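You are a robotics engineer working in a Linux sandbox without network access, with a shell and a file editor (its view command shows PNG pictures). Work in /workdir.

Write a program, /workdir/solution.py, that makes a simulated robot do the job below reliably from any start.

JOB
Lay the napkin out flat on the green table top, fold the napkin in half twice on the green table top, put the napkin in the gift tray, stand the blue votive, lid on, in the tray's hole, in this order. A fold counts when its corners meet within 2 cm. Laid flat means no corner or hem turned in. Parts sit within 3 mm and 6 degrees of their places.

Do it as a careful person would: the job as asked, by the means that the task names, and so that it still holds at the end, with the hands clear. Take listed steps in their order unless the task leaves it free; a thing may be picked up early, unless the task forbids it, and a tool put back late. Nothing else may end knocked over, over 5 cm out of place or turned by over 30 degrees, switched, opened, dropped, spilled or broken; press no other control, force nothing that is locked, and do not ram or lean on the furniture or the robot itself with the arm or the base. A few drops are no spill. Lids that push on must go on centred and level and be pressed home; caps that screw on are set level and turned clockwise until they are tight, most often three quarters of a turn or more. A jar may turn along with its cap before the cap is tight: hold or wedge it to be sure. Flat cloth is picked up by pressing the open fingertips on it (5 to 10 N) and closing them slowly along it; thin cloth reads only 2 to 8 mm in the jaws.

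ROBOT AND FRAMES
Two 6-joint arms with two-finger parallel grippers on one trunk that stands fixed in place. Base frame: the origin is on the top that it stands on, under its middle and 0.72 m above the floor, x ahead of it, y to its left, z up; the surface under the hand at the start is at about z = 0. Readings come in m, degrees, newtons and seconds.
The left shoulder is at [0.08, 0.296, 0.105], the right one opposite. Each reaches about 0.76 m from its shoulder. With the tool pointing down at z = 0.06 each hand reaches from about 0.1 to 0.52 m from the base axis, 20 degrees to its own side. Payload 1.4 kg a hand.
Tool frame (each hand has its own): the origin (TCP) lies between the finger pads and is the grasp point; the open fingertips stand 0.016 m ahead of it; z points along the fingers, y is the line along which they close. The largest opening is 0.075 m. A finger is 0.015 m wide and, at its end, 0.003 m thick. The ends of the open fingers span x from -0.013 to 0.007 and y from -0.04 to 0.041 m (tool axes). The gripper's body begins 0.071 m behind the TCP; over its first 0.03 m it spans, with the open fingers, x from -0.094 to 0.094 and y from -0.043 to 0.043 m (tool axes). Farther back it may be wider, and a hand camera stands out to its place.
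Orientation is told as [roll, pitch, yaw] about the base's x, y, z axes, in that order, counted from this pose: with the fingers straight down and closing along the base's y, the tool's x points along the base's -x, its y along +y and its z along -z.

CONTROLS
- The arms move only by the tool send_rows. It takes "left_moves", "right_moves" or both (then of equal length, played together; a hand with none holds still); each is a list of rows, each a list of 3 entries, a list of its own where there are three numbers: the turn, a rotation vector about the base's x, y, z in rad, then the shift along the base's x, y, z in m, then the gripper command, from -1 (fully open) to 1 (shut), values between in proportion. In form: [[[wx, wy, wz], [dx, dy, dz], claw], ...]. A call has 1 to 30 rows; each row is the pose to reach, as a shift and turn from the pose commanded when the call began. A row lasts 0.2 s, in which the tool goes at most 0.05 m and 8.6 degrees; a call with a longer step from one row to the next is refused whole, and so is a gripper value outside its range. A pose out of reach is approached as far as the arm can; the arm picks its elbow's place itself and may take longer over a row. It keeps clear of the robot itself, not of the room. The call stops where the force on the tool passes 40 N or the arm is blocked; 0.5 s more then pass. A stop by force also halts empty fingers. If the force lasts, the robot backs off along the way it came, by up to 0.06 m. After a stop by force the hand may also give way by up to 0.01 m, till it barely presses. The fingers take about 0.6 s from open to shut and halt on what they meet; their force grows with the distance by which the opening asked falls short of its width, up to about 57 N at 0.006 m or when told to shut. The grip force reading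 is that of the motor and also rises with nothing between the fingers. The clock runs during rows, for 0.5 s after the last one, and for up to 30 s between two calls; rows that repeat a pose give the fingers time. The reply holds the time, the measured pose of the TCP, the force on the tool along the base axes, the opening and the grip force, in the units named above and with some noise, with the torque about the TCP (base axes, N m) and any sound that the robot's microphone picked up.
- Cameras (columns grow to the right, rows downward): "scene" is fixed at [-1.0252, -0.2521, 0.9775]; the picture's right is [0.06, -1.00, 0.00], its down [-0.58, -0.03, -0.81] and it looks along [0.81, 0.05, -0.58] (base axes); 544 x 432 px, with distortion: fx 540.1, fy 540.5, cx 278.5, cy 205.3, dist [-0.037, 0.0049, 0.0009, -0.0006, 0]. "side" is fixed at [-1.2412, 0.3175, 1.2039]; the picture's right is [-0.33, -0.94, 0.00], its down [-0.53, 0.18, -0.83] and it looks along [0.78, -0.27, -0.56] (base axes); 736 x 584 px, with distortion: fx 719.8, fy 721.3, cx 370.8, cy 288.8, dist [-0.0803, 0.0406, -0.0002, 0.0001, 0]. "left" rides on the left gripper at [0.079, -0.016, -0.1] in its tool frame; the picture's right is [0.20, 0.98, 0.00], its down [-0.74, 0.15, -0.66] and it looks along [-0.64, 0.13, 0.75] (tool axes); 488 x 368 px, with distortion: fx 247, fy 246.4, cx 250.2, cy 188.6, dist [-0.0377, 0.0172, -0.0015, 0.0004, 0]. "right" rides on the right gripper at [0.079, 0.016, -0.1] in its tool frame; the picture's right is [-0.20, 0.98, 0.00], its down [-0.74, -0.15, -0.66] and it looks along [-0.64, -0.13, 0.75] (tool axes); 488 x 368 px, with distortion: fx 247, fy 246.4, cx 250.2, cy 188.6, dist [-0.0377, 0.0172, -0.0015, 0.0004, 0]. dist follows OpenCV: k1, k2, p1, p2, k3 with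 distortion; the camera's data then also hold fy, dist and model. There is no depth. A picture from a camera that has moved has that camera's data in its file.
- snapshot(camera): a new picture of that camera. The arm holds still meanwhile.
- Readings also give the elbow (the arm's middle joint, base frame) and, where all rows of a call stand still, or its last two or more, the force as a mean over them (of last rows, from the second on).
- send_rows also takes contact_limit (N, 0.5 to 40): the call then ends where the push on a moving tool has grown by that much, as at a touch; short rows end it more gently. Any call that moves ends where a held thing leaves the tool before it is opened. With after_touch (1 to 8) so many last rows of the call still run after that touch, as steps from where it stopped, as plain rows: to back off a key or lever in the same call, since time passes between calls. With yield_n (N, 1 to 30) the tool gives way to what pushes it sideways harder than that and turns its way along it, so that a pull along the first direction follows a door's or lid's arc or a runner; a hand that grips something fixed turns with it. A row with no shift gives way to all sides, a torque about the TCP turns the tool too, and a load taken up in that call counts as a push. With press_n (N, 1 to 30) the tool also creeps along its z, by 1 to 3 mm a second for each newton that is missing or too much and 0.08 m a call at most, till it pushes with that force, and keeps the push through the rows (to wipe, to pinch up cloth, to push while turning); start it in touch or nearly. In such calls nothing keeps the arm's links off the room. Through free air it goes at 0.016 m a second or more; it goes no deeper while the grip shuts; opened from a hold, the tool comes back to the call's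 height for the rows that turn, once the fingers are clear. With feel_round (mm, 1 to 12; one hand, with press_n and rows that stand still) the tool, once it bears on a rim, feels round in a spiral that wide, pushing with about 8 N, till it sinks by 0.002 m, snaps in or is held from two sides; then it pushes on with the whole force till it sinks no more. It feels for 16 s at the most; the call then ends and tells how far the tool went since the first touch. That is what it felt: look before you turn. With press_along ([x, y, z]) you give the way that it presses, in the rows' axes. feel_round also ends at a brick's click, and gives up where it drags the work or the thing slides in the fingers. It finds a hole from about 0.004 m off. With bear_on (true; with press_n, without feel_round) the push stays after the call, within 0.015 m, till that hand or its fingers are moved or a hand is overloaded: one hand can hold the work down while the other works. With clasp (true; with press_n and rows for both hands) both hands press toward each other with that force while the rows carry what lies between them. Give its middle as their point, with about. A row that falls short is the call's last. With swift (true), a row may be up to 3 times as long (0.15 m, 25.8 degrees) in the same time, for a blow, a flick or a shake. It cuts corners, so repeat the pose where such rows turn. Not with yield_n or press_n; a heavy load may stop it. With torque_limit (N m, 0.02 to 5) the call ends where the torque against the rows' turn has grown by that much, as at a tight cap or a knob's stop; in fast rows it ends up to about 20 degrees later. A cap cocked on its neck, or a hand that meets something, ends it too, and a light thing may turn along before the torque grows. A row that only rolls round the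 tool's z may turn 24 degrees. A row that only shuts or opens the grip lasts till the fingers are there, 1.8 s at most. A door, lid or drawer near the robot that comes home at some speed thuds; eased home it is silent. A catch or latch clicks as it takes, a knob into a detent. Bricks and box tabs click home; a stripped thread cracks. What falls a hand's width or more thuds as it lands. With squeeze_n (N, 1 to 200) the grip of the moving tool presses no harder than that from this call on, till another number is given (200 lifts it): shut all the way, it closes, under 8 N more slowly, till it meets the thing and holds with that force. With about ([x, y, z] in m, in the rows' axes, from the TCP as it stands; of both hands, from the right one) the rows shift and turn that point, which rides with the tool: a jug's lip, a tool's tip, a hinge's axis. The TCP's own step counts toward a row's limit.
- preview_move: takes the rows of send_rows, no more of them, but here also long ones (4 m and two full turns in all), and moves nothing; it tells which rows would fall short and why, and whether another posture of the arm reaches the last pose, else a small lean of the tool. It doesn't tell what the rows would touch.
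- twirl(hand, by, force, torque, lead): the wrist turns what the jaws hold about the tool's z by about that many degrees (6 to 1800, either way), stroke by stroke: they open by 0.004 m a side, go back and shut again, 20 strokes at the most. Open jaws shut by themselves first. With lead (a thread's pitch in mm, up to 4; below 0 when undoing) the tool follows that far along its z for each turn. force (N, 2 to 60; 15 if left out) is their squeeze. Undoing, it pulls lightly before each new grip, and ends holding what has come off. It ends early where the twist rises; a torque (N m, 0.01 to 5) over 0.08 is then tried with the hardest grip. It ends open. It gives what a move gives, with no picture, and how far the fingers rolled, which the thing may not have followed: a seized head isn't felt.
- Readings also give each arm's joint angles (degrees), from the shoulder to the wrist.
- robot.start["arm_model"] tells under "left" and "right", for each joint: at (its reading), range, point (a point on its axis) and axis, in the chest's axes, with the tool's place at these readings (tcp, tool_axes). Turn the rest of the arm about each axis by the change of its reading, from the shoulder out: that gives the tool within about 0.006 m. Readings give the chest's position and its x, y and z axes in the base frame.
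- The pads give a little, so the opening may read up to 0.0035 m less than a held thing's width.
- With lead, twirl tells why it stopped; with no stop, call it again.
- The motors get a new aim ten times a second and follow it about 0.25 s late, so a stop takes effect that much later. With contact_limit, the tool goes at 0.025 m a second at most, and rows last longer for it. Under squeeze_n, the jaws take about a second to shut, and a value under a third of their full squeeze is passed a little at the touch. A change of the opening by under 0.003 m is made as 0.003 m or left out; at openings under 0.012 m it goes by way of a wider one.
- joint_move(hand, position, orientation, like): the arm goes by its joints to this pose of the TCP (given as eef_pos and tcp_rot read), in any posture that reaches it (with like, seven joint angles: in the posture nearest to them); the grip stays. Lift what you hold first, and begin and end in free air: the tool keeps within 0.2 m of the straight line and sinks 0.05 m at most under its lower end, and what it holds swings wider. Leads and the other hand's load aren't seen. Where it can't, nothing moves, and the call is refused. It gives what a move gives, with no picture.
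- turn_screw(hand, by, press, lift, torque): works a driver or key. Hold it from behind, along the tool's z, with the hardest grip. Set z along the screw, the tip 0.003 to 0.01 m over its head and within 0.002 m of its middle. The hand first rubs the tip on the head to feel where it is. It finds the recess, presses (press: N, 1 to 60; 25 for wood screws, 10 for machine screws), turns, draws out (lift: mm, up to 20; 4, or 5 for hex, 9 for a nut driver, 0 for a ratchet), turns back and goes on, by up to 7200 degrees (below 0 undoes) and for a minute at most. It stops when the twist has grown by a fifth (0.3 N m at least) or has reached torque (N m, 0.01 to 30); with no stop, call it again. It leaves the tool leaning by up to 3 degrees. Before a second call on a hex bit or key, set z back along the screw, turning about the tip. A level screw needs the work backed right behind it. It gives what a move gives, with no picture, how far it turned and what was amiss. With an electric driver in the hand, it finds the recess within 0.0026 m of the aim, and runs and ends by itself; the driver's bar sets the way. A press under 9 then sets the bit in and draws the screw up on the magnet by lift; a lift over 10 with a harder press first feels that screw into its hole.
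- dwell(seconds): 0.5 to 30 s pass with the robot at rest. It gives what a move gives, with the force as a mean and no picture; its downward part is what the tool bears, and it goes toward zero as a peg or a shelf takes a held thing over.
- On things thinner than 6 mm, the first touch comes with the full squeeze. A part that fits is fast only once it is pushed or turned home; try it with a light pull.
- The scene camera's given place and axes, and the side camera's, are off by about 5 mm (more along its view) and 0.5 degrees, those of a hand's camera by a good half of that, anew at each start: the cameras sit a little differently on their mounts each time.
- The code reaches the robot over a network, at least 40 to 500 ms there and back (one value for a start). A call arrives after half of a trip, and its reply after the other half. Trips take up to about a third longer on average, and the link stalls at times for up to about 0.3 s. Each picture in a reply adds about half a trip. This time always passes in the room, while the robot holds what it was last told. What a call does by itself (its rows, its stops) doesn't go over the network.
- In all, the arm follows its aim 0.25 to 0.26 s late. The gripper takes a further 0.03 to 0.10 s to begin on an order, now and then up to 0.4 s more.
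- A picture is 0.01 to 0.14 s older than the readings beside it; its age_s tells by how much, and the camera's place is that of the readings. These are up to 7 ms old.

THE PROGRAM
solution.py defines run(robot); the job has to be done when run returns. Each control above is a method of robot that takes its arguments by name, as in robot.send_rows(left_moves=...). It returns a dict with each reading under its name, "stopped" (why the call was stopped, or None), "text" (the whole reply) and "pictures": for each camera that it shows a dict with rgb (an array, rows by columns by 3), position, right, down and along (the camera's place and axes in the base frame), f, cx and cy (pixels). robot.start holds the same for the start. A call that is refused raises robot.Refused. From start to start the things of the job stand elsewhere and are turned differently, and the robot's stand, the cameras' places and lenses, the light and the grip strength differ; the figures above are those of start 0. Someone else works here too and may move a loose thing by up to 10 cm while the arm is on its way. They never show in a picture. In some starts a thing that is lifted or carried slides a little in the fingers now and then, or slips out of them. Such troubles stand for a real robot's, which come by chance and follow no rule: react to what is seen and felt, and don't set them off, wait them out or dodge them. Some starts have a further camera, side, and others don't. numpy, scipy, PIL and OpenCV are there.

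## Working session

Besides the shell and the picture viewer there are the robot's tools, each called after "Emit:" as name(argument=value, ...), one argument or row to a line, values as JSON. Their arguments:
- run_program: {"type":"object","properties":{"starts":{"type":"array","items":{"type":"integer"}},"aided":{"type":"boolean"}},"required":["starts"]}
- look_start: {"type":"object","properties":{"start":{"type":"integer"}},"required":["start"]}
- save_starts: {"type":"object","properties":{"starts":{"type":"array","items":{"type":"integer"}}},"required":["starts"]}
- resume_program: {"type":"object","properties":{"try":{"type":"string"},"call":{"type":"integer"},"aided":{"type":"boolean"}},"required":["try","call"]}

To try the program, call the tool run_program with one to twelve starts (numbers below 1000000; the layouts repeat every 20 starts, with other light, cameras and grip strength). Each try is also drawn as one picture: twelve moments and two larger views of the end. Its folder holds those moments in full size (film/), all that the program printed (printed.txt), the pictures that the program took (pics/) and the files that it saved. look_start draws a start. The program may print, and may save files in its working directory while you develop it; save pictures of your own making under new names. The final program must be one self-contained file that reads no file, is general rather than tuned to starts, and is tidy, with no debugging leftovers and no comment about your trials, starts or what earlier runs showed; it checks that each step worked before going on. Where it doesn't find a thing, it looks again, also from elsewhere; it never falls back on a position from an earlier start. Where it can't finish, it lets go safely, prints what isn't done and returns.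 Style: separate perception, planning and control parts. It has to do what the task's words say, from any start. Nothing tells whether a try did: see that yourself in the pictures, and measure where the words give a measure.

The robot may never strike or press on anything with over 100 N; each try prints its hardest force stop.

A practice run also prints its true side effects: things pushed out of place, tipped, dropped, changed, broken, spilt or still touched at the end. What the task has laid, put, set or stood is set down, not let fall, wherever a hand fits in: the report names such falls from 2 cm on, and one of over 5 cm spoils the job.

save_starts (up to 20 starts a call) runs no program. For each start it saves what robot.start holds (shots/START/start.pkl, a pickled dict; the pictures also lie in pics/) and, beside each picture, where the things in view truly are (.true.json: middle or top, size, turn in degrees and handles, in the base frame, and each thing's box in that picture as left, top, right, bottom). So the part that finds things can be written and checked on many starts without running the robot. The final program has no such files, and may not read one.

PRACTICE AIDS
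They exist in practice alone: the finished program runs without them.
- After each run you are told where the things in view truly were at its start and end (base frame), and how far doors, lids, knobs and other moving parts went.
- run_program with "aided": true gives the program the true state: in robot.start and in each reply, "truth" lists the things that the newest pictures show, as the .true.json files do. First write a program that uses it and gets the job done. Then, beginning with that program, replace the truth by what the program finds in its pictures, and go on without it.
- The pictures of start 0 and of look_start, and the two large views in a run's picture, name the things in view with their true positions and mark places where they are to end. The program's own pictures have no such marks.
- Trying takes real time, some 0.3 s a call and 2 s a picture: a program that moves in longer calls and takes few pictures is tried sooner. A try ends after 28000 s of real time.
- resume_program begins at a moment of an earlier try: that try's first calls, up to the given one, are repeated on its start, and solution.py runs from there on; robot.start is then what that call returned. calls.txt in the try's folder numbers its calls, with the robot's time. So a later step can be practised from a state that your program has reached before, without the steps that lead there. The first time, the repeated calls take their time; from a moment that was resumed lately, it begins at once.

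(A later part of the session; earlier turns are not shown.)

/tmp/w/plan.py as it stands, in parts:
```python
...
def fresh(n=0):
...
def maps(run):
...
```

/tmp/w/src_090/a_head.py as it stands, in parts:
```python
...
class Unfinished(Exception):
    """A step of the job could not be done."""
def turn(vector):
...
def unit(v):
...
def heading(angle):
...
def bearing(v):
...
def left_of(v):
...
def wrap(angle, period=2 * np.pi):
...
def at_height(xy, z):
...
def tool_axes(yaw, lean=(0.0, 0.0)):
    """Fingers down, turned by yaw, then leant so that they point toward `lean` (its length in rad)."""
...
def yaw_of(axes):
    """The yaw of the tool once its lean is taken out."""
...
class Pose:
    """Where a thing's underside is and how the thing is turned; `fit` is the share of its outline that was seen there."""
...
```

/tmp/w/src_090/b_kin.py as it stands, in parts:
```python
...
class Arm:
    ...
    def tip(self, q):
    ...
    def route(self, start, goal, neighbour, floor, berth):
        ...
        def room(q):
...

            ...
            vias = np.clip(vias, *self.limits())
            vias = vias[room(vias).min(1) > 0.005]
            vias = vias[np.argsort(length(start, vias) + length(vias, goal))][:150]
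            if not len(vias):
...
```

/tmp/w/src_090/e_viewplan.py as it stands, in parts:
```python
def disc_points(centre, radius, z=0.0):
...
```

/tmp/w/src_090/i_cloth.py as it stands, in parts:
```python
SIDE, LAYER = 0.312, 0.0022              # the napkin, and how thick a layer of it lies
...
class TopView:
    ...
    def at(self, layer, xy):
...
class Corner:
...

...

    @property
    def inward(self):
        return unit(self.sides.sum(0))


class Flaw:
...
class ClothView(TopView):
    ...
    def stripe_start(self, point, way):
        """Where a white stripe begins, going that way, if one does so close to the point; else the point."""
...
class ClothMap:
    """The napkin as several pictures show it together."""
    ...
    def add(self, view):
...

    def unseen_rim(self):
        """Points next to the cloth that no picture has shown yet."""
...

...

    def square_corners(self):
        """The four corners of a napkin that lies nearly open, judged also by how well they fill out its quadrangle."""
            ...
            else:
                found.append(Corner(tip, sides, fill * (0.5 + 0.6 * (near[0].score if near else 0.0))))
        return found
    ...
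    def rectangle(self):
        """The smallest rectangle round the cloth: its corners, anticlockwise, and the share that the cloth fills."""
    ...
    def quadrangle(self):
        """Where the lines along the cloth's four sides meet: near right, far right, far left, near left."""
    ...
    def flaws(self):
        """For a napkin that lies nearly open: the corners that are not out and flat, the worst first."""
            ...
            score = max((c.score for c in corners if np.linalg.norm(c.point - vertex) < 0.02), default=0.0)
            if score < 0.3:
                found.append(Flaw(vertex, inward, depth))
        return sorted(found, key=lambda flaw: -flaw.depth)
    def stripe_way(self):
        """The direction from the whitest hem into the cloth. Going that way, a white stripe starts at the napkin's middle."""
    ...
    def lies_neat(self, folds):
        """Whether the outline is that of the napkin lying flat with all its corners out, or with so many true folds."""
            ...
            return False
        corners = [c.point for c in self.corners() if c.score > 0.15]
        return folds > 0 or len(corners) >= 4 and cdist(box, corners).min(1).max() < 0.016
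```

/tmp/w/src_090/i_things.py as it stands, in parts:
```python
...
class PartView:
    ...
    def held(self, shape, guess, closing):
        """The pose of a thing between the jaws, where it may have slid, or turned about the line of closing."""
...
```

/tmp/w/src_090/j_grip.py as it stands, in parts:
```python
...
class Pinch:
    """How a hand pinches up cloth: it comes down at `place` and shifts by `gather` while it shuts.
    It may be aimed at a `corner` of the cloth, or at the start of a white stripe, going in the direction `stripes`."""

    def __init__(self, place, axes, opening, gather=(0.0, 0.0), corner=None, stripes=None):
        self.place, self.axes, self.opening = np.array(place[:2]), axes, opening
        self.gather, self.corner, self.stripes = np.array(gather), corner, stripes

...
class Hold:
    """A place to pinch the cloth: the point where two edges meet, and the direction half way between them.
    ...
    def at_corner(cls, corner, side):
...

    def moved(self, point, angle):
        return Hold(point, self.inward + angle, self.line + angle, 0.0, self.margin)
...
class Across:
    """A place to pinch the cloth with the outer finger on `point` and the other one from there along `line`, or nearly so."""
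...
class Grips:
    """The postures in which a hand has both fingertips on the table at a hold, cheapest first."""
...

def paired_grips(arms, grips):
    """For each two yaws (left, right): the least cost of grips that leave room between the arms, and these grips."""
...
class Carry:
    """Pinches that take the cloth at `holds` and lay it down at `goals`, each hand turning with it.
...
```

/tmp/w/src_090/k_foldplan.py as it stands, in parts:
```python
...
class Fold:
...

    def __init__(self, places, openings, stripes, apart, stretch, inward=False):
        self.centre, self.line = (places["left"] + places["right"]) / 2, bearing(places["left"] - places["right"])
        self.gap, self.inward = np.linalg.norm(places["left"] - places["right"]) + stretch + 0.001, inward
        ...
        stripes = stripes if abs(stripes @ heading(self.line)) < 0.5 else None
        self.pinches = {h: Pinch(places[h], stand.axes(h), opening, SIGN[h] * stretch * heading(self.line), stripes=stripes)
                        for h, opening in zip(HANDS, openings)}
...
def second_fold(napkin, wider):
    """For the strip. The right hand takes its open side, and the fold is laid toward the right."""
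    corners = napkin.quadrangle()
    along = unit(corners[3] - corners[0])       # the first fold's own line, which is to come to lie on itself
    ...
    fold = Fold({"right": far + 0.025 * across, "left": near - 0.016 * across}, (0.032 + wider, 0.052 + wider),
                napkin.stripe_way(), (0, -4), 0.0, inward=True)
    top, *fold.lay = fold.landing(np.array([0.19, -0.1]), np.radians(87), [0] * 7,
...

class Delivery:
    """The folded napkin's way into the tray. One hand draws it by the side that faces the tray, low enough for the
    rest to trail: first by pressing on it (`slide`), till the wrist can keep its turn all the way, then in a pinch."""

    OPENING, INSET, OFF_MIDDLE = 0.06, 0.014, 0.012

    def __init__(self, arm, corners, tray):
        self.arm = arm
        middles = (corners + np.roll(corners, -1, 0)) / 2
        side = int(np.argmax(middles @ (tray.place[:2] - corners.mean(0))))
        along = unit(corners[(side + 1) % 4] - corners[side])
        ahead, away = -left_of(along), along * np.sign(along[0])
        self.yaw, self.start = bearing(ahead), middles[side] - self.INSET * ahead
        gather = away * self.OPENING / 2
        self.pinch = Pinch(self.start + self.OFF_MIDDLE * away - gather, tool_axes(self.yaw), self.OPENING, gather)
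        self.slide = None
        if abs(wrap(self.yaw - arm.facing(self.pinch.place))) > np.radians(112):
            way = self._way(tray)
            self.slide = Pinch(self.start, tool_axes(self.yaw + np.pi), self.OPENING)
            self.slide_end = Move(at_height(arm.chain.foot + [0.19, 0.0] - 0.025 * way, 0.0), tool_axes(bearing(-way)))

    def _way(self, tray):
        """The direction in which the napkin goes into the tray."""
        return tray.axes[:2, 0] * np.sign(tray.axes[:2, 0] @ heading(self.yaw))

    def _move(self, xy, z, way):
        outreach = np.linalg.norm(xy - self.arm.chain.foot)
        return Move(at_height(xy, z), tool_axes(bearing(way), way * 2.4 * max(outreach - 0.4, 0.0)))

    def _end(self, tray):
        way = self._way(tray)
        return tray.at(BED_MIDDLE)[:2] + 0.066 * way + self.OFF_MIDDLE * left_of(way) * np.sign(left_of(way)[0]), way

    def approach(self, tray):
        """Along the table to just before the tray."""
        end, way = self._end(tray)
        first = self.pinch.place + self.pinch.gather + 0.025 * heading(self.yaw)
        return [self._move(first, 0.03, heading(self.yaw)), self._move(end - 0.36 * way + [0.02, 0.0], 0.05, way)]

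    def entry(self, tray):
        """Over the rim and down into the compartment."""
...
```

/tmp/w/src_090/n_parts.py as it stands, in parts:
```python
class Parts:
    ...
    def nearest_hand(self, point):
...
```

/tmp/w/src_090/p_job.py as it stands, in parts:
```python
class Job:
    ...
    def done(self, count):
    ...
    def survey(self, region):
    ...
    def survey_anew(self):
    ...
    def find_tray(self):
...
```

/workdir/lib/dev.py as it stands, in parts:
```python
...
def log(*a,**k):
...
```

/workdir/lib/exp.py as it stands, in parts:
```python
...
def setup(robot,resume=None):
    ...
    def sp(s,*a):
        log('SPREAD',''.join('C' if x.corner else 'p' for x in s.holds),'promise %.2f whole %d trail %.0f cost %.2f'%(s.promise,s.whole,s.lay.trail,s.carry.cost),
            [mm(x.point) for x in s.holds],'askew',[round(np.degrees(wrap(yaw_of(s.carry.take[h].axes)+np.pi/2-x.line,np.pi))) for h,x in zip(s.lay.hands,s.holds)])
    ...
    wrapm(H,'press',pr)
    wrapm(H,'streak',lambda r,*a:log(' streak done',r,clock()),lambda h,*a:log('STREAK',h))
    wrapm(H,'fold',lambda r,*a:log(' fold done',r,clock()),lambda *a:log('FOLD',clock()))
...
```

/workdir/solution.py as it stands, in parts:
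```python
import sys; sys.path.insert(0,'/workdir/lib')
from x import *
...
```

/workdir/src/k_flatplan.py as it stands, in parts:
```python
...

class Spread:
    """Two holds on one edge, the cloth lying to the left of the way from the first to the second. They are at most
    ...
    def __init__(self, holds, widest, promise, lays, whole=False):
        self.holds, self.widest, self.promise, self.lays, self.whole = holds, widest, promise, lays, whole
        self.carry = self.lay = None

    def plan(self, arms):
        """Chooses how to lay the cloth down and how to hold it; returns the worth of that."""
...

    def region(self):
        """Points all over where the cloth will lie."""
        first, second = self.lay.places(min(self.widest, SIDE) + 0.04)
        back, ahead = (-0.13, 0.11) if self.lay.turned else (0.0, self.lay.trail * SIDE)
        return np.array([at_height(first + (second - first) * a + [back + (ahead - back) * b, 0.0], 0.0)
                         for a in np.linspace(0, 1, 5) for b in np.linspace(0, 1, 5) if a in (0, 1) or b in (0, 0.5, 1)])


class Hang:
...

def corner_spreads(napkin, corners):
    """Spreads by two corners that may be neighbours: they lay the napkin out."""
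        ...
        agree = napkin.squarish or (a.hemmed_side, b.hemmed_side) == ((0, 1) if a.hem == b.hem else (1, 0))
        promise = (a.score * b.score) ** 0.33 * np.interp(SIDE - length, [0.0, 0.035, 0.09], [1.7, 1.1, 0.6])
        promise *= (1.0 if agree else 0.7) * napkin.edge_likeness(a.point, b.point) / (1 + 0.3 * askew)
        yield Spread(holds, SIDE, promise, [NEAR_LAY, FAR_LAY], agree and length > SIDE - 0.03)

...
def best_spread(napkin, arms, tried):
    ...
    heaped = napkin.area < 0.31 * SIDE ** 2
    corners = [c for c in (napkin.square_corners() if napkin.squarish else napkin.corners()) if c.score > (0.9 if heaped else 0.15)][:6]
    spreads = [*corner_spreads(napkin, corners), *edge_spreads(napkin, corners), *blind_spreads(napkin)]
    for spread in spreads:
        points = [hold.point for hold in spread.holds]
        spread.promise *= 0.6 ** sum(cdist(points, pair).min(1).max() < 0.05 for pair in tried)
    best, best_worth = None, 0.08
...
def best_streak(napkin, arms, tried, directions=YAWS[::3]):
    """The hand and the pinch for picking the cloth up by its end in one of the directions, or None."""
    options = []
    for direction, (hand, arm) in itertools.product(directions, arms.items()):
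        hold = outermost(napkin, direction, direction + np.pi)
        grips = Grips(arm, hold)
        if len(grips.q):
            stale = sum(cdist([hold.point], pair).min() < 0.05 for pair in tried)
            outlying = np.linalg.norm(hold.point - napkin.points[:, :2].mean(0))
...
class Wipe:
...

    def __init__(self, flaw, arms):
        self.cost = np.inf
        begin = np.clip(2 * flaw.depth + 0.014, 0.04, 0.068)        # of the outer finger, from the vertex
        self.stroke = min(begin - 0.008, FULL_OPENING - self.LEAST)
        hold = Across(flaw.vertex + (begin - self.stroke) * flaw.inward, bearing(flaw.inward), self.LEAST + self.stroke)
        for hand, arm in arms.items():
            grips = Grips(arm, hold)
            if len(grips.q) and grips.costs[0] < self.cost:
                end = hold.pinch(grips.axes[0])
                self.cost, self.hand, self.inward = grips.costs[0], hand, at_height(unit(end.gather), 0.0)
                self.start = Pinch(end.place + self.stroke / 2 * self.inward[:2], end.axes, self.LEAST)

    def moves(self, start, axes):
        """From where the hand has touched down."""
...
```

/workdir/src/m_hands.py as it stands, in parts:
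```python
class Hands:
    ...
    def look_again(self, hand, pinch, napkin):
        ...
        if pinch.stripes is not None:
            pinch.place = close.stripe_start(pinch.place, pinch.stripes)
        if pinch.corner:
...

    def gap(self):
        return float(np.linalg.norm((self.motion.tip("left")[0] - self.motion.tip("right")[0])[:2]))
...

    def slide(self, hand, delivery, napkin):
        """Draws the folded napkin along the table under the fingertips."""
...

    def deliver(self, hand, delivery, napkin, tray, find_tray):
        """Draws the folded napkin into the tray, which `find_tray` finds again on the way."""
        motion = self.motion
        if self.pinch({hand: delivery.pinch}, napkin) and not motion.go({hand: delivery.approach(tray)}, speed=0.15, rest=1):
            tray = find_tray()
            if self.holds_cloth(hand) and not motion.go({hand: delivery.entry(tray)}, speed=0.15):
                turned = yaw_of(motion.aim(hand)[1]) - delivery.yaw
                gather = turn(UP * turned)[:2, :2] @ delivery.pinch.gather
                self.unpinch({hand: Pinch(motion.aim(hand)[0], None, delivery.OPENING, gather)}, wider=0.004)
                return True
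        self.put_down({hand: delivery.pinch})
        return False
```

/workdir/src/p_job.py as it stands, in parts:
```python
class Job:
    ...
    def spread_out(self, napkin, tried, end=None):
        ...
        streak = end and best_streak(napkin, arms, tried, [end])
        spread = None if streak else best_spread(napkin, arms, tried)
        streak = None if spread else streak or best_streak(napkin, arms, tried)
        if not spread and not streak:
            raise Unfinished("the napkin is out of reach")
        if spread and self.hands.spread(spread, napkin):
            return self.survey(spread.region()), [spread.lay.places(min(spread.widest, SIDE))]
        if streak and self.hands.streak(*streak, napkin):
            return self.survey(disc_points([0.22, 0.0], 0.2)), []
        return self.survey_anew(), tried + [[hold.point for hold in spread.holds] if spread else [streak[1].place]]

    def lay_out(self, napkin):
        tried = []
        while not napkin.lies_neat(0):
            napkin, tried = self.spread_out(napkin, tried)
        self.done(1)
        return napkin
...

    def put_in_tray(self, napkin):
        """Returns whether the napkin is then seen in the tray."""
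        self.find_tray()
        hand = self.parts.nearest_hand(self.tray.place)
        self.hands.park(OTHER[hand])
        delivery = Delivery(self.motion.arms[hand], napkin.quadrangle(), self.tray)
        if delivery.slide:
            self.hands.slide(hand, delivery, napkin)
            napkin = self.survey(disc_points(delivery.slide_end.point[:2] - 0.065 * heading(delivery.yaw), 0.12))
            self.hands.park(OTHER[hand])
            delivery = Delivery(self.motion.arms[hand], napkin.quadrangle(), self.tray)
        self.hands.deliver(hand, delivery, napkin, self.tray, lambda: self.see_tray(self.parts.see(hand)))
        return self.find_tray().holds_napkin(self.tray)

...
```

```bash
cd /workdir && cp -r src /tmp/w/src_092 && python3 - <<'E'
import sys;sys.path.insert(0,'lib')
from ed import edit
edit('src/b_kin.py',("""            vias = vias[room(vias).min(1) > 0.005]
""","""            tips = self.tip(vias)[0]
            vias = vias[(room(vias).min(1) > 0.005) & (tips[:, 0] > 0.03) & (tips[:, 2] < 0.5)]
"""))
edit('src/i_cloth.py',
("""    def unseen_rim(self):""","""    def near_end(self):
        \"\"\"The map of only that part of the cloth which is nearest to the robot.\"\"\"
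        part = ClothMap([self.points[:, 0].min() + 0.03, self.centre[1]], (0.06, 0.3), self.open_table)
        for seen in self.views:
            part.add(seen.view)
        return part

    def unseen_rim(self):"""),
("""    def square_corners(self):""","""    @property
    def nearly_flat(self):
        return self.area > 0.91 * SIDE ** 2 and self.squarish

    def square_corners(self):"""),
("fill * (0.5 + 0.6 * (near[0].score if near else 0.0))","fill * (0.3 + 0.6 * (near[0].score if near else 0.0))"),
("            if score < 0.3:\n","            if score < (0.25 if depth < 0.009 else 0.7):\n"),
("""        corners = [c.point for c in self.corners() if c.score > 0.15]
        return folds > 0 or len(corners) >= 4 and cdist(box, corners).min(1).max() < 0.016""","""        return folds > 0 or not self.flaws()"""))
edit('src/j_grip.py',
("""    It may be aimed at a `corner` of the cloth, or at the start of a white stripe, going in the direction `stripes`.\"\"\"

    def __init__(self, place, axes, opening, gather=(0.0, 0.0), corner=None, stripes=None):""",
"""    It may be aimed at a `corner` of the cloth, or `beside` the start of a white stripe, going in the direction `stripes`.\"\"\"

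    def __init__(self, place, axes, opening, gather=(0.0, 0.0), corner=None, stripes=None, beside=0.0):"""),
("self.gather, self.corner, self.stripes = np.array(gather), corner, stripes","self.gather, self.corner, self.stripes, self.beside = np.array(gather), corner, stripes, beside"),
("""    def moved(self, point, angle):""","""    def shifted(self, by):
        return Hold(self.point + by, self.inward, self.line, self.care, self.margin)

    def moved(self, point, angle):"""),
("""def paired_grips(""","""def easiest_pinch(arms, hold, share=0.5):
    \"\"\"The hand that can best pinch at the hold, and its pinch; None if neither can do it well.\"\"\"
    options = [(grips.costs[0], hand, grips.axes[0]) for hand in arms if len((grips := Grips(arms[hand], hold)).q)]
    cost, hand, axes = min(options, key=lambda option: option[0], default=(np.inf, None, None))
    return (hand, hold.pinch(axes, share)) if cost < 7 else None


def paired_grips("""))
s=open('src/k_flatplan.py').read()
a=s.index('    def plan(self, arms):');b=s.index('    def region(self):')
s=s[:a]+'''    def repeats(self, pair):
        return cdist([hold.point for hold in self.holds], pair).min(1).max() < 0.05

    def plan(self, arms, may_gather=True):
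        """Chooses how to lay the cloth down and how to hold it; returns the worth of that."""
        self.gathers = [Gather(hold, arms) if may_gather and hold.corner and hold.point[0] > Gather.FROM else None for hold in self.holds]
        holds = [hold.shifted(gather.shift) if gather else hold for hold, gather in zip(self.holds, self.gathers)]
        line, best = bearing(self.holds[1].point - self.holds[0].point), 0.0
        for lay in self.lays:
            swing = wrap(lay.line - line)
            if abs(swing) < np.radians(115) and lay.worth > best:
                goals = [hold.moved(place, swing + wrap(line + back - hold.line))
                         for hold, place, back in zip(holds, lay.places(self.widest), (0.0, np.pi))]
                carry = Carry(arms, dict(zip(lay.hands, holds)), dict(zip(lay.hands, goals)))
                worth = lay.worth / (1 + 0.02 * carry.cost + (carry.cost / 8) ** 3)
                if worth > best:
                    best, self.carry, self.lay = worth, carry, lay
        return self.promise * best * (0.85 if any(self.gathers) else 1.0)

    def after_gathers(self, napkin, arms):
        """The same spread with its corners where they have got to; None if it cannot be made."""
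        holds, corners = [], [corner for corner in napkin.corners() if corner.score > 0.15]
        for side, (hold, gather) in enumerate(zip(self.holds, self.gathers)):
            hold = hold.shifted(gather.shift) if gather else hold
            near = [c for c in corners if np.linalg.norm(c.point - hold.point) < (0.06 if gather else 0.03)]
            holds.append(Hold.at_corner(near[0], side) if near and self.holds[side].corner else hold)
        spread = Spread(holds, self.widest, self.promise, self.lays, self.whole)
        return spread if spread.plan(arms, may_gather=False) else None

'''+s[b:]
s=s.replace("        self.carry = self.lay = None\n","        self.carry = self.lay = self.gathers = None\n")
s=s.replace('''class Spread:''','''class Gather:
    """Draws a corner away from the wall, where no hand can stand upright on it: the fingers ruck up the cloth
    behind the corner, the nearer one standing still."""

    FROM, STROKE = 0.335, 0.055

    def __init__(self, hold, arms):
        corner = hold.corner
        way = min((*corner.sides, corner.inward), key=lambda direction: direction[0])
        found = easiest_pinch(arms, Across(corner.point + 0.07 * way + 0.022 * corner.inward, bearing(way), FULL_OPENING))
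        self.hand, self.start = found or (None, None)
        self.shift = self.STROKE * way

    def __bool__(self):
        return self.hand is not None

    def moves(self, start):
        """From where the hand has touched down."""
        way = at_height(unit(self.start.gather), 0.0)
        return [Move(start + way * stroke / 2, opening=FULL_OPENING - stroke) for stroke in np.linspace(0, self.STROKE, 5)[1:]]


class Spread:''',1)
s=s.replace('''def corner_spreads(napkin, corners):''','''def soundness(*corners):
    """From 0 to 1: how safely the corners can be held. A pinch on a flawed corner creases it further."""
    return np.prod([np.interp(corner.score, [0.1, 0.6], [0.4, 1.0]) for corner in corners])


def turning_spreads(napkin):
    """For a napkin with little amiss but a corner tucked under, which no hanging undoes: turned over, it can be wiped out."""
    if napkin.nearly_flat and (flaws := napkin.flaws()):
        corners = napkin.square_corners()
        promise = soundness(corners[3], corners[0]) * (3.0 if any(flaw.vertex[0] > 0.2 for flaw in flaws) else 2.0)
        yield Spread((Hold.at_corner(corners[3], 0), Hold.at_corner(corners[0], 1)), SIDE, promise, [TURNED_LAY], True)


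def corner_spreads(napkin, corners):''')
s=s.replace("promise = (a.score * b.score) ** 0.33 * np.interp","promise = soundness(a, b) * np.interp")
s=s.replace("yield Spread(holds, SIDE, promise, [NEAR_LAY, FAR_LAY], agree","yield Spread(holds, SIDE, promise, [NEAR_LAY] if napkin.nearly_flat else [NEAR_LAY, FAR_LAY], agree")
s=s.replace("if c.score > (0.9 if heaped else 0.15)][:6]","if c.score > (0.9 if heaped else 0.08 if napkin.squarish else 0.15)][:6]")
s=s.replace("spreads = [*corner_spreads","spreads = [*turning_spreads(napkin), *corner_spreads")
s=s.replace('''        points = [hold.point for hold in spread.holds]
        spread.promise *= 0.6 ** sum(cdist(points, pair).min(1).max() < 0.05 for pair in tried)''','''        spread.promise *= 0.7 ** sum(spread.repeats(pair) for pair in tried)''')
a=s.index('    def __init__(self, flaw, arms):');b=s.index('    def moves(self, start, axes):')
s=s[:a]+'''    def __init__(self, flaw, arms):
        begin = np.clip(2 * flaw.depth + 0.014, 0.04, 0.068)        # of the outer finger, from the vertex
        self.stroke = min(begin - 0.008, FULL_OPENING - self.LEAST)
        hold = Across(flaw.vertex + (begin - self.stroke) * flaw.inward, bearing(flaw.inward), self.LEAST + self.stroke)
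        self.hand, end = easiest_pinch(arms, hold) or (None, None)
        if self.hand:
            self.inward = at_height(unit(end.gather), 0.0)
            self.start = Pinch(end.place + self.stroke / 2 * self.inward[:2], end.axes, self.LEAST)

'''+s[b:]
open('src/k_flatplan.py','w').write(s)

edit('src/m_hands.py',
("close.stripe_start(pinch.place, pinch.stripes)","close.stripe_start(pinch.place - pinch.beside, pinch.stripes) + pinch.beside"),
("""    def gap(self):""","""    def gather(self, gather, napkin):
        hand = gather.hand
        self.park(OTHER[hand])
        if self.come_down({hand: gather.start}, napkin):
            self.press({hand: gather.moves(self.motion.aim(hand)[0])}, self.RELEASE_PRESS, least_rows=1)
            self.motion.go({hand: Move(self.motion.aim(hand)[0] + UP * 0.05)})

    def gap(self):"""))
s=open('src/m_hands.py').read()
a=s.index('    def slide(self, hand, delivery, napkin):')
s=s[:a]+'''    def deliver(self, hand, delivery, napkin, tray, find_tray):
        """Draws the folded napkin into the tray, which `find_tray` finds again on the way."""
        motion = self.motion
        if self.pinch({hand: delivery.pinch}, napkin) and not motion.go({hand: delivery.approach(tray)}, speed=0.12, rest=1):
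            tray = find_tray()
            if self.holds_cloth(hand) and not motion.go({hand: delivery.entry(tray)}, speed=0.12):
                self.unpinch({hand: delivery.release(tray)}, wider=0.004)
                return True
        self.put_down({hand: delivery.pinch})
        return False
'''
open('src/m_hands.py','w').write(s)

s=open('src/k_foldplan.py').read()
s=s.replace("def __init__(self, places, openings, stripes, apart, stretch, inward=False):\n","def __init__(self, places, openings, stripes, apart, stretch, inward=False, skew=np.zeros(2)):\n        places = {h: places[h] + SIGN[h] * skew for h in HANDS}\n")
s=s.replace("SIGN[h] * stretch * heading(self.line), stripes=stripes)","SIGN[h] * stretch * heading(self.line), None, stripes, SIGN[h] * skew)")
s=s.replace("napkin.stripe_way(), (0, -4), 0.0, inward=True)","napkin.stripe_way(), (0, -4), 0.0, inward=True, skew=0.0018 * along)")
s=s.replace('''"""For the strip. The right hand takes its open side, and the fold is laid toward the right."""''','''"""For the strip. The right hand takes its open side, and the fold is laid toward the right.
    The line between the pinches is a little skew, as the top half swings toward the open side when it lands."""''')
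a=s.index('class Delivery:')
s=s[:a]+'''class Delivery:
    """The folded napkin's way into the tray. One hand pinches the corner in which both folds meet and draws it
    diagonal first, so low that the rest trails and its open edges come last."""

    OPENING, INSET, AHEAD = 0.048, 0.017, 0.05        # the pinch is that far ahead of the napkin's middle

    def __init__(self, arm, corners):
        self.arm, self.diagonal = arm, unit(unit(corners[1] - corners[0]) + unit(corners[3] - corners[0]))
        gather = self.diagonal * self.OPENING / 2
        place = corners[0] + self.INSET * self.diagonal + gather
        facing = arm.facing(place)
        yaw = facing + max(wrap(bearing(self.diagonal) - np.pi / 2 - facing), -1.95)
        self.pinch = Pinch(place, tool_axes(yaw), self.OPENING, gather)

    def _move(self, xy, z, way):
        outreach = np.linalg.norm(xy - self.arm.chain.foot)
        lean = heading(self.arm.facing(xy)) * 2.4 * max(outreach - 0.42, 0.0)
        return Move(at_height(xy, z), tool_axes(bearing(way) + np.pi / 2, lean))

    @staticmethod
    def _end(tray):
        """Where the pinch is to end, and the direction of the compartment's diagonal toward the robot."""
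        ahead = -tray.axes[:2, 0]
        way = unit(ahead - left_of(ahead))
        return tray.at(BED_MIDDLE)[:2] + Delivery.AHEAD * way, way

    def approach(self, tray):
        """Along the table, round the arm's foot, to just before the tray."""
        start, foot = self.pinch.place + self.pinch.gather, self.arm.chain.foot
        return [Move(at_height(start, 0.012)), self._move(start + [0.0, -0.05], 0.018, heading(np.radians(-105))),
                self._move(foot + [0.17, 0.08], 0.02, heading(np.radians(-70))), self._move(foot + [0.23, -0.1], 0.02, heading(np.radians(-75)))]

    def entry(self, tray):
        """Up over the tray's far corner, along the diagonal and down into the compartment."""
        end, way = self._end(tray)
        corner = end - 0.22 * way
        before = corner - 0.1 * heading(bearing(way) + np.radians(53))
        return [self._move(before, 0.05, corner - before), self._move(corner, 0.055, heading(bearing(way) + np.radians(25)))] + [
            self._move(end - run * way, z, way) for run, z in ((0.15, 0.055), (0.08, 0.045), (0.02, 0.025), (0.0, 0.015))]

    def release(self, tray):
        end, way = self._end(tray)
        return Pinch(end, None, self.OPENING, -way * self.OPENING / 2)
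'''
open('src/k_foldplan.py','w').write(s)

edit('src/p_job.py',
("""        spread = None if streak else best_spread(napkin, arms, tried)
""","""        spread = None if streak else best_spread(napkin, arms, tried)
        if spread and any(spread.gathers):
            for gather in filter(None, spread.gathers):
                self.hands.gather(gather, napkin)
                napkin = None
            napkin = self.survey(disc_points([0.2, 0.0], 0.2))
            spread = spread.after_gathers(napkin, arms)
"""),
("""            return self.survey(spread.region()), [spread.lay.places(min(spread.widest, SIDE))]
""","""            napkin = self.survey(spread.region())
            if spread.lay.turned:
                return self.smooth(napkin, [f for f in napkin.near_end().flaws() if f.vertex[0] < napkin.points[:, 0].min() + 0.05]), []
            return napkin, [*filter(spread.repeats, tried), spread.lay.places(min(spread.widest, SIDE))]
"""),
("""    def lay_out(self, napkin):
        tried = []
        while not napkin.lies_neat(0):
            napkin, tried = self.spread_out(napkin, tried)
""","""    def smooth(self, napkin, flaws):
        \"\"\"Wipes the flawed corners; returns the napkin as it then lies.\"\"\"
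        wipes = [wipe for wipe in (Wipe(flaw, self.motion.arms) for flaw in flaws[:2] if flaw.depth < 0.035) if wipe.hand]
        for wipe in wipes:
            self.hands.wipe(wipe, napkin)
        return self.survey(napkin.region()) if wipes else napkin

    def lay_out(self, napkin):
        tried = []
        while not napkin.lies_neat(0):
            napkin, tried = self.spread_out(napkin, tried)
            if napkin.nearly_flat:
                napkin = self.smooth(napkin, napkin.flaws())
"""),
("""    def put_in_tray(self, napkin):""","""    def tray_unless_moved(self, before):
        \"\"\"The tray where the hand's camera saw it, unless the scene camera shows it elsewhere than `before`.\"\"\"
        view = self.parts.see("scene")
        now = before and (view.tray(before) or view.tray())
        if now and np.linalg.norm(now.place - before.place) > 0.02:
            self.tray = Pose(self.tray.place + at_height(now.place - before.place, 0.0), now.axes)
        return self.tray

    def put_in_tray(self, napkin):"""),
("""        hand = self.parts.nearest_hand(self.tray.place)
        self.hands.park(OTHER[hand])
        delivery = Delivery(self.motion.arms[hand], napkin.quadrangle(), self.tray)
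        if delivery.slide:
            self.hands.slide(hand, delivery, napkin)
            napkin = self.survey(disc_points(delivery.slide_end.point[:2] - 0.065 * heading(delivery.yaw), 0.12))
            self.hands.park(OTHER[hand])
            delivery = Delivery(self.motion.arms[hand], napkin.quadrangle(), self.tray)
        self.hands.deliver(hand, delivery, napkin, self.tray, lambda: self.see_tray(self.parts.see(hand)))
""","""        from_afar = self.parts.see("scene").tray(self.tray)
        self.hands.park("left")
        delivery = Delivery(self.motion.arms["right"], napkin.quadrangle())
        self.hands.deliver("right", delivery, napkin, self.tray, lambda: self.tray_unless_moved(from_afar))
"""))
edit('src/i_cloth.py',("""    def unseen_rim(self):""","""    def region(self):
        \"\"\"Points all over the cloth and a little beyond.\"\"\"
        box = self.rectangle()[0]
        box = box + 0.02 * np.array([unit(point - box.mean(0)) for point in box])
        return np.array([at_height(a + (b - a) * share, 0.0) for a, b in zip(box, np.roll(box, -1, 0)) for share in np.arange(0, 1, 0.25)]
                        + [at_height(box.mean(0), 0.0)])

    def unseen_rim(self):"""))
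edit('lib/exp.py',("    wrapm(H,'streak',","""    wrapm(H,'gather',lambda r,g,*a:log('GATHER',g.hand,mm(g.start.place),mm(g.shift),clock()))
    wrapm(H,'wipe',lambda r,w,*a:log('WIPE',w.hand,mm(w.start.place),mm(w.stroke),'lean %.0f'%np.degrees(np.arcsin(w.start.axes[2,0])),clock()))
    wrapm(J,'smooth',None,lambda M,f:f and log('FLAWS',[(mm(x.vertex),mm(x.depth)) for x in f]))
    wrapm(H,'streak',"""),("s.promise,s.whole,s.lay.trail,","s.promise,s.whole,s.lay.trail+s.lay.turned,"))
E
cat > /tmp/w/plan6.py <<'E'
import sys;sys.path.insert(0,'/tmp/w')
from plan import *
J=fresh();A=J.motion.arms
for run in sys.argv[1:]:
  for t,M in maps(run):
    if t=='s0':continue
    t0=time.time();sp=best_spread(M,A,[[np.array([.064,.156]),np.array([.064,-.156])]] if t!='s1' else [])
    print(run[-3:],t,'%.2f'%(M.area/SIDE**2),'neat' if M.lies_neat(0) else '',[(mm(f.vertex),mm(f.depth)) for f in M.flaws()] if M.nearly_flat else '','|',sp and ([(mm(h.point),h.corner and round(float(h.corner.score),2)) for h in sp.holds],'T' if sp.lay.turned else sp.lay.trail,'cost %.1f'%sp.carry.cost,[g and g.hand for g in sp.gathers]),'%.1fs'%(time.time()-t0))
E
python3 /tmp/w/plan6.py 083_start126 083_start127 083_start132 083_start130 087_start151 2>&1 | cut -c1-220
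```

```text
126 s1 0.46   | ([([126, 52], 0.83), ([307, -164], 0.42)], 1, 'cost 1.1', [None, None]) 1.1s
126 s2 0.86   | ([([347, 84], 0.55), ([49, 166], 0.55)], 1, 'cost 2.2', ['right', None]) 1.7s
126 s3 0.71   | ([([68, 174], 0.93), ([89, -115], 0.44)], 1, 'cost 1.2', [None, None]) 1.4s
126 s4 0.87   | ([([58, 127], 0.68), ([61, -165], 0.26)], 1, 'cost 0.5', [None, None]) 1.7s
126 s5 0.84   | ([([344, 179], 0.52), ([42, 119], 0.62)], 1, 'cost 1.2', ['left', None]) 2.1s
126 s6 0.94  [([358, 153], 12)] | ([([43, 165], 0.64), ([74, -143], 0.48)], 'T', 'cost 0.7', [None, None]) 2.1s
126 s7 0.91   | ([([312, 195], 0.32), ([44, 106], 0.44)], 1, 'cost 1.3', [None, None]) 1.7s
126 s8 0.94  [([378, 115], 14), ([307, -183], -2)] | ([([36, -114], 0.51), ([305, -187], 0.38)], 1, 'cost 1.1', [None, None]) 2.4s
127 s1 0.52   | ([([340, 172], None), ([102, 53], 0.81)], 1, 'cost 1.6', [None, None]) 0.6s
127 s2 0.84   | ([([78, -160], 0.99), ([384, -75], 0.98)], 1, 'cost 2.5', [None, 'right']) 1.8s
127 s3 0.88   | ([([64, -167], 0.97), ([376, -91], 0.98)], 1, 'cost 2.3', [None, 'left']) 1.8s
127 s4 0.85   | ([([76, -150], 0.57), ([350, -122], 0.98)], 1, 'cost 2.1', [None, 'left']) 1.9s
127 s5 0.87   | ([([73, -163], 0.98), ([383, -135], 0.59)], 1, 'cost 2.1', [None, 'right']) 1.7s
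127 s6 0.88   | ([([64, -161], 0.87), ([373, -100], 0.71)], 1, 'cost 2.0', [None, 'left']) 1.7s
127 s7 0.88   | ([([376, -116], 0.97), ([301, 190], 0.65)], -1, 'cost 3.8', ['left', None]) 1.2s
127 s8 0.95  [([42, -162], 27), ([54, 146], 9)] | ([([343, 145], 0.56), ([57, 139], 0.69)], 1, 'cost 1.3', ['right', None]) 1.7s
132 s1 0.40   | ([([160, 55], 0.95), ([342, -190], 0.71)], 1, 'cost 0.6', [None, 'right']) 0.9s
132 s2 0.80   | ([([350, 72], 0.54), ([57, 164], 0.89)], 1, 'cost 2.5', ['right', None]) 1.7s
132 s3 0.89   | ([([376, 92], 0.64), ([71, 160], 0.59)], 1, 'cost 2.0', ['left', None]) 1.7s
132 s4 0.81   | ([([63, -140], 0.83), ([367, -90], 0.43)], 1, 'cost 1.5', [None, 'left']) 1.5s
132 s5 0.96  [([72, -180], 15)] | ([([64, 113], 0.49), ([67, -141], 0.95)], 'T', 'cost 0.8', [None, None]) 2.1s
132 s6 0.79   | ([([58, 131], 0.53), ([94, -136], 0.84)], 1, 'cost 0.8', [None, None]) 1.1s
132 s7 0.79   | ([([61, 131], 0.35), ([97, -155], 0.41)], 1, 'cost 0.4', [None, None]) 2.0s
132 s8 0.70   | ([([65, 167], 0.45), ([59, -128], 0.8)], 1, 'cost 0.5', [None, None]) 1.1s
132 s9 0.72   | ([([63, 168], 0.45), ([54, -130], 0.66)], 1, 'cost 0.7', [None, None]) 1.3s
132 s10 0.84   | ([([320, 179], 0.87), ([38, 125], 0.38)], 1, 'cost 1.5', [None, None]) 1.3s
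130 s1 0.37   | ([([173, 116], 0.9), ([312, -132], None)], 1, 'cost 1.0', [None, None]) 0.6s
130 s2 0.88   | ([([346, 79], 0.65), ([55, 88], 0.27)], 1, 'cost 1.1', ['right', None]) 1.6s
130 s3 0.99  [([39, -112], 11), ([59, 200], 7)] | ([([370, 137], 0.82), ([64, 195], 0.23)], 1, 'cost 2.6', ['left', None]) 2.4s
130 s4 0.99  [([59, 153], 20)] | ([([44, -157], 0.98), ([351, -149], 0.58)], 1, 'cost 1.7', [None, 'right']) 2.3s
130 s5 0.98  [([378, 141], 18)] | ([([69, 159], 0.94), ([69, -156], 0.69)], 'T', 'cost 0.2', [None, None]) 2.3s
130 s6 1.01  [([355, 152], 16)] | ([([43, 142], 0.72), ([61, -171], 0.56)], 'T', 'cost 0.6', [None, None]) 2.3s
130 s7 0.82   | ([([61, -97], 0.6), ([371, -98], 0.82)], 1, 'cost 1.1', [None, 'left']) 1.6s
130 s8 0.73   | ([([40, 123], 0.69), ([89, -177], 0.74)], 1, 'cost 0.9', [None, None]) 1.6s
130 s9 0.75   | ([([66, -147], 0.27), ([349, -19], 0.76)], 1, 'cost 2.5', [None, 'right']) 1.7s
151 s1 0.33   | ([([226, -152], None), ([319, 173], None)], -1, 'cost 2.4', [None, None]) 1.5s
151 s2 0.44   | ([([115, 7], 0.84), ([307, -184], 0.71)], 1, 'cost 1.2', [None, None]) 0.7s
151 s3 0.92  [([345, -154], 10), ([371, 115], -1)] | ([([61, 134], 0.97), ([40, -170], 0.99)], 'T', 'cost 1.5', [None, None]) 2.2s
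151 s4 0.91  [([350, -154], -2)] | ([([61, 133], 0.89), ([43, -171], 0.97)], 'T', 'cost 1.1', [None, None]) 2.6s
151 s5 0.91  [([73, -173], 2), ([75, 122], 1)] | ([([52, 114], 0.81), ([51, -162], 0.67)], 'T', 'cost 0.8', [None, None]) 2.6s
151 s6 0.94  [([365, -177], 0), ([60, 99], -1)] | ([([345, 120], 0.97), ([30, 90], 0.85)], 1, 'cost 1.3', ['right', None]) 2.6s
151 s7 0.90   | ([([78, 164], 0.96), ([55, -139], 0.91)], 1, 'cost 0.4', [None, None]) 1.9s
151 s8 0.89   | ([([78, 159], 0.95), ([62, -142], 0.89)], 1, 'cost 0.5', [None, None]) 2.0s
```

```bash
cd /workdir && python3 - <<'E'
import sys;sys.path.insert(0,'lib')
from ed import edit
edit('src/j_grip.py',("""    options = [(grips.costs[0], hand, grips.axes[0]) for hand in arms if len((grips := Grips(arms[hand], hold)).q)]
""","""    options = []
    for hand, arm in arms.items():
        grips = Grips(arm, hold)
        if len(grips.q):
            options.append((grips.costs[0] + 4 * np.linalg.norm(hold.point - arm.chain.foot), hand, grips.axes[0]))
"""),("if cost < 7 else","if cost < 8 else"))
E
cat > /tmp/w/plan7.py <<'E'
import sys;sys.path.insert(0,'/tmp/w')
from plan import *
open('log.txt','w')
MS=dict(maps('083_start127'))
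J=fresh();J.survey=lambda r:MS['s2'];J.spread_out(MS['s2'],[])
J=fresh();Z=dict(maps('092_start130'));J.survey=lambda r:Z['s1'];J.spread_out(dict(maps('083_start130'))['s5'],[])
print([(mm(f.vertex),mm(f.depth)) for f in Z['s1'].near_end().flaws()],mm(Z['s1'].near_end().quadrangle()))
MS=list(maps('087_start143'))
for t,M in MS:
    if M.area<.3*SIDE**2 and t!='s0':break
print(t,mm(M.quadrangle()))
J=fresh();m=J.motion;tray=Pose(np.array([.21,-.67,0]),turn(UP*np.pi/2));d=Delivery(m.arms[Rr],M.quadrangle());J.hands.park(L)
for mv in d.approach(tray)+d.entry(tray):print(mm(mv.point),mv.axes is not None and round(np.degrees(yaw_of(mv.axes))))
wrapm(m,'go',lambda r,*a,**k:log('   at',mm(m.tip(Rr)[0]),np.degrees(m.joints(Rr)).round(),r))
print(J.hands.deliver(Rr,d,None,tray,lambda:tray),J.clock())
for t,M in MS:
    if .45<M.area/SIDE**2<.56 and M.rectangle()[1]>.9:f=second_fold(M,0);print(t,{h:(mm(p.place),p.beside,p.stripes) for h,p in f.pinches.items()})
print(''.join(l for l in open('log.txt') if 'down' not in l))
E
python3 /tmp/w/plan7.py 2>&1 | cut -c1-200
```

```text
[] [[125, -184], [168, -188], [168, 103], [80, 84]]
s5 [[119, -117], [270, -126], [281, 34], [123, 42]]
[167, -73, 12] False
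[167, -123, 18] -15
[230, -220, 20] 20
[290, -400, 20] 15
[316, -488, 50] 8
[330, -587, 55] -20
[281, -636, 55] -45
[231, -686, 45] -45
[189, -728, 25] -45
[175, -742, 15] -45
True t25 #8
s4 {'left': ([145, -3], array([-0.   ,  0.002]), array([-0.016,  1.   ])), 'right': ([262, -4], array([ 0.   , -0.002]), array([-0.016,  1.   ]))}
GATHER right [263, -27] [-51, 20] t13 #6
SPREAD CC promise 1.64 whole 1 trail -1 cost 6.97 [[78, -160], [384, -75]] askew [-15, 30]
   pinch l t24 #10 [353, -68] lean -45 yaw -38 tip [348, -71, 11] 0.0015 tilt 0.8 OK
   pinch r t24 #10 [102, -142] lean 8 yaw 84 tip [111, -144, 7] 0.0015 tilt 0.3 OK
   stretch True [-8, 251, 0] [-1.3, 0.4, -1.0] [-1.3, 0.4, -1.5]
SPREAD CC promise 3.00 whole 1 trail 2 cost 0.17 [[69, 159], [69, -156]] askew [0, 0]
   pinch l t9 #4 [81, 131] lean 0 yaw 3 tip [82, 122, 6] 0.0015 tilt -0.0 OK
   pinch r t9 #4 [76, -127] lean 0 yaw 3 tip [75, -117, 6] 0.0015 tilt 0.0 OK
   stretch True [3, 246, 0] [-1.3, 0.4, -1.0] [-1.3, 0.4, -1.5]
DELIVER t2 #1
   at [149, -90, 18] [ 57.  -8. 133.  55.  90. 101.] None
   at [149, -90, 6] [ 57.  -7. 135.  52.  90. 101.] None
   pinch r t11 #5 [149, -90] lean 0 yaw -45 tip [167, -73, 6] 0.0015 tilt 0.0 OK
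   at [290, -400, 20] [-22.  -7. 131.  43.  84. -37.] None
   at [175, -742, 15] [-73.  49.  56.  70.  90. -28.] None
 deliver done True t25 #8
```

```bash
cd /workdir && cat > /tmp/w/driver93.py <<'E'
import sys; sys.path.insert(0,'/workdir/lib')
from x import *
import traceback
LIMIT=385
def run(robot):
    J=setup(robot);J.diagnose=False;m=J.motion
    def late(*a,**k):
        if m.reply['clock']>LIMIT:raise Unfinished('time')
    wrapm(J,'spread_out',None,late);fails=[0]
    def stuck(r,*a,**k):
        fails[0]=fails[0]+1 if r else 0
        if fails[0]>4:raise Unfinished('stuck')
    wrapm(m,'travel',stuck)
    try:
        M=J.lay_out(J.survey_anew())
        for k,plan in enumerate((first_fold,second_fold)):
            for count in range(2):
                fold=plan(M,.006*count);M=J.survey(fold.region()) if J.hands.fold(fold,M) else J.survey_anew()
                if not M.lies_neat(k):break
            log('NEAT',M.lies_neat(k+1));J.done(k+2)
            if M.area>(.66,.36)[k]*SIDE**2:raise Unfinished('bad fold')
        if m.reply['clock']<LIMIT+110:J.put_in_tray(M)
    except Unfinished as e: log('UNFINISHED',e)
    except Exception: log(traceback.format_exc())
    log('END',J.steps_done,J.clock())
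E
cp /tmp/w/driver93.py solution.py
```

```text
(no output)
```

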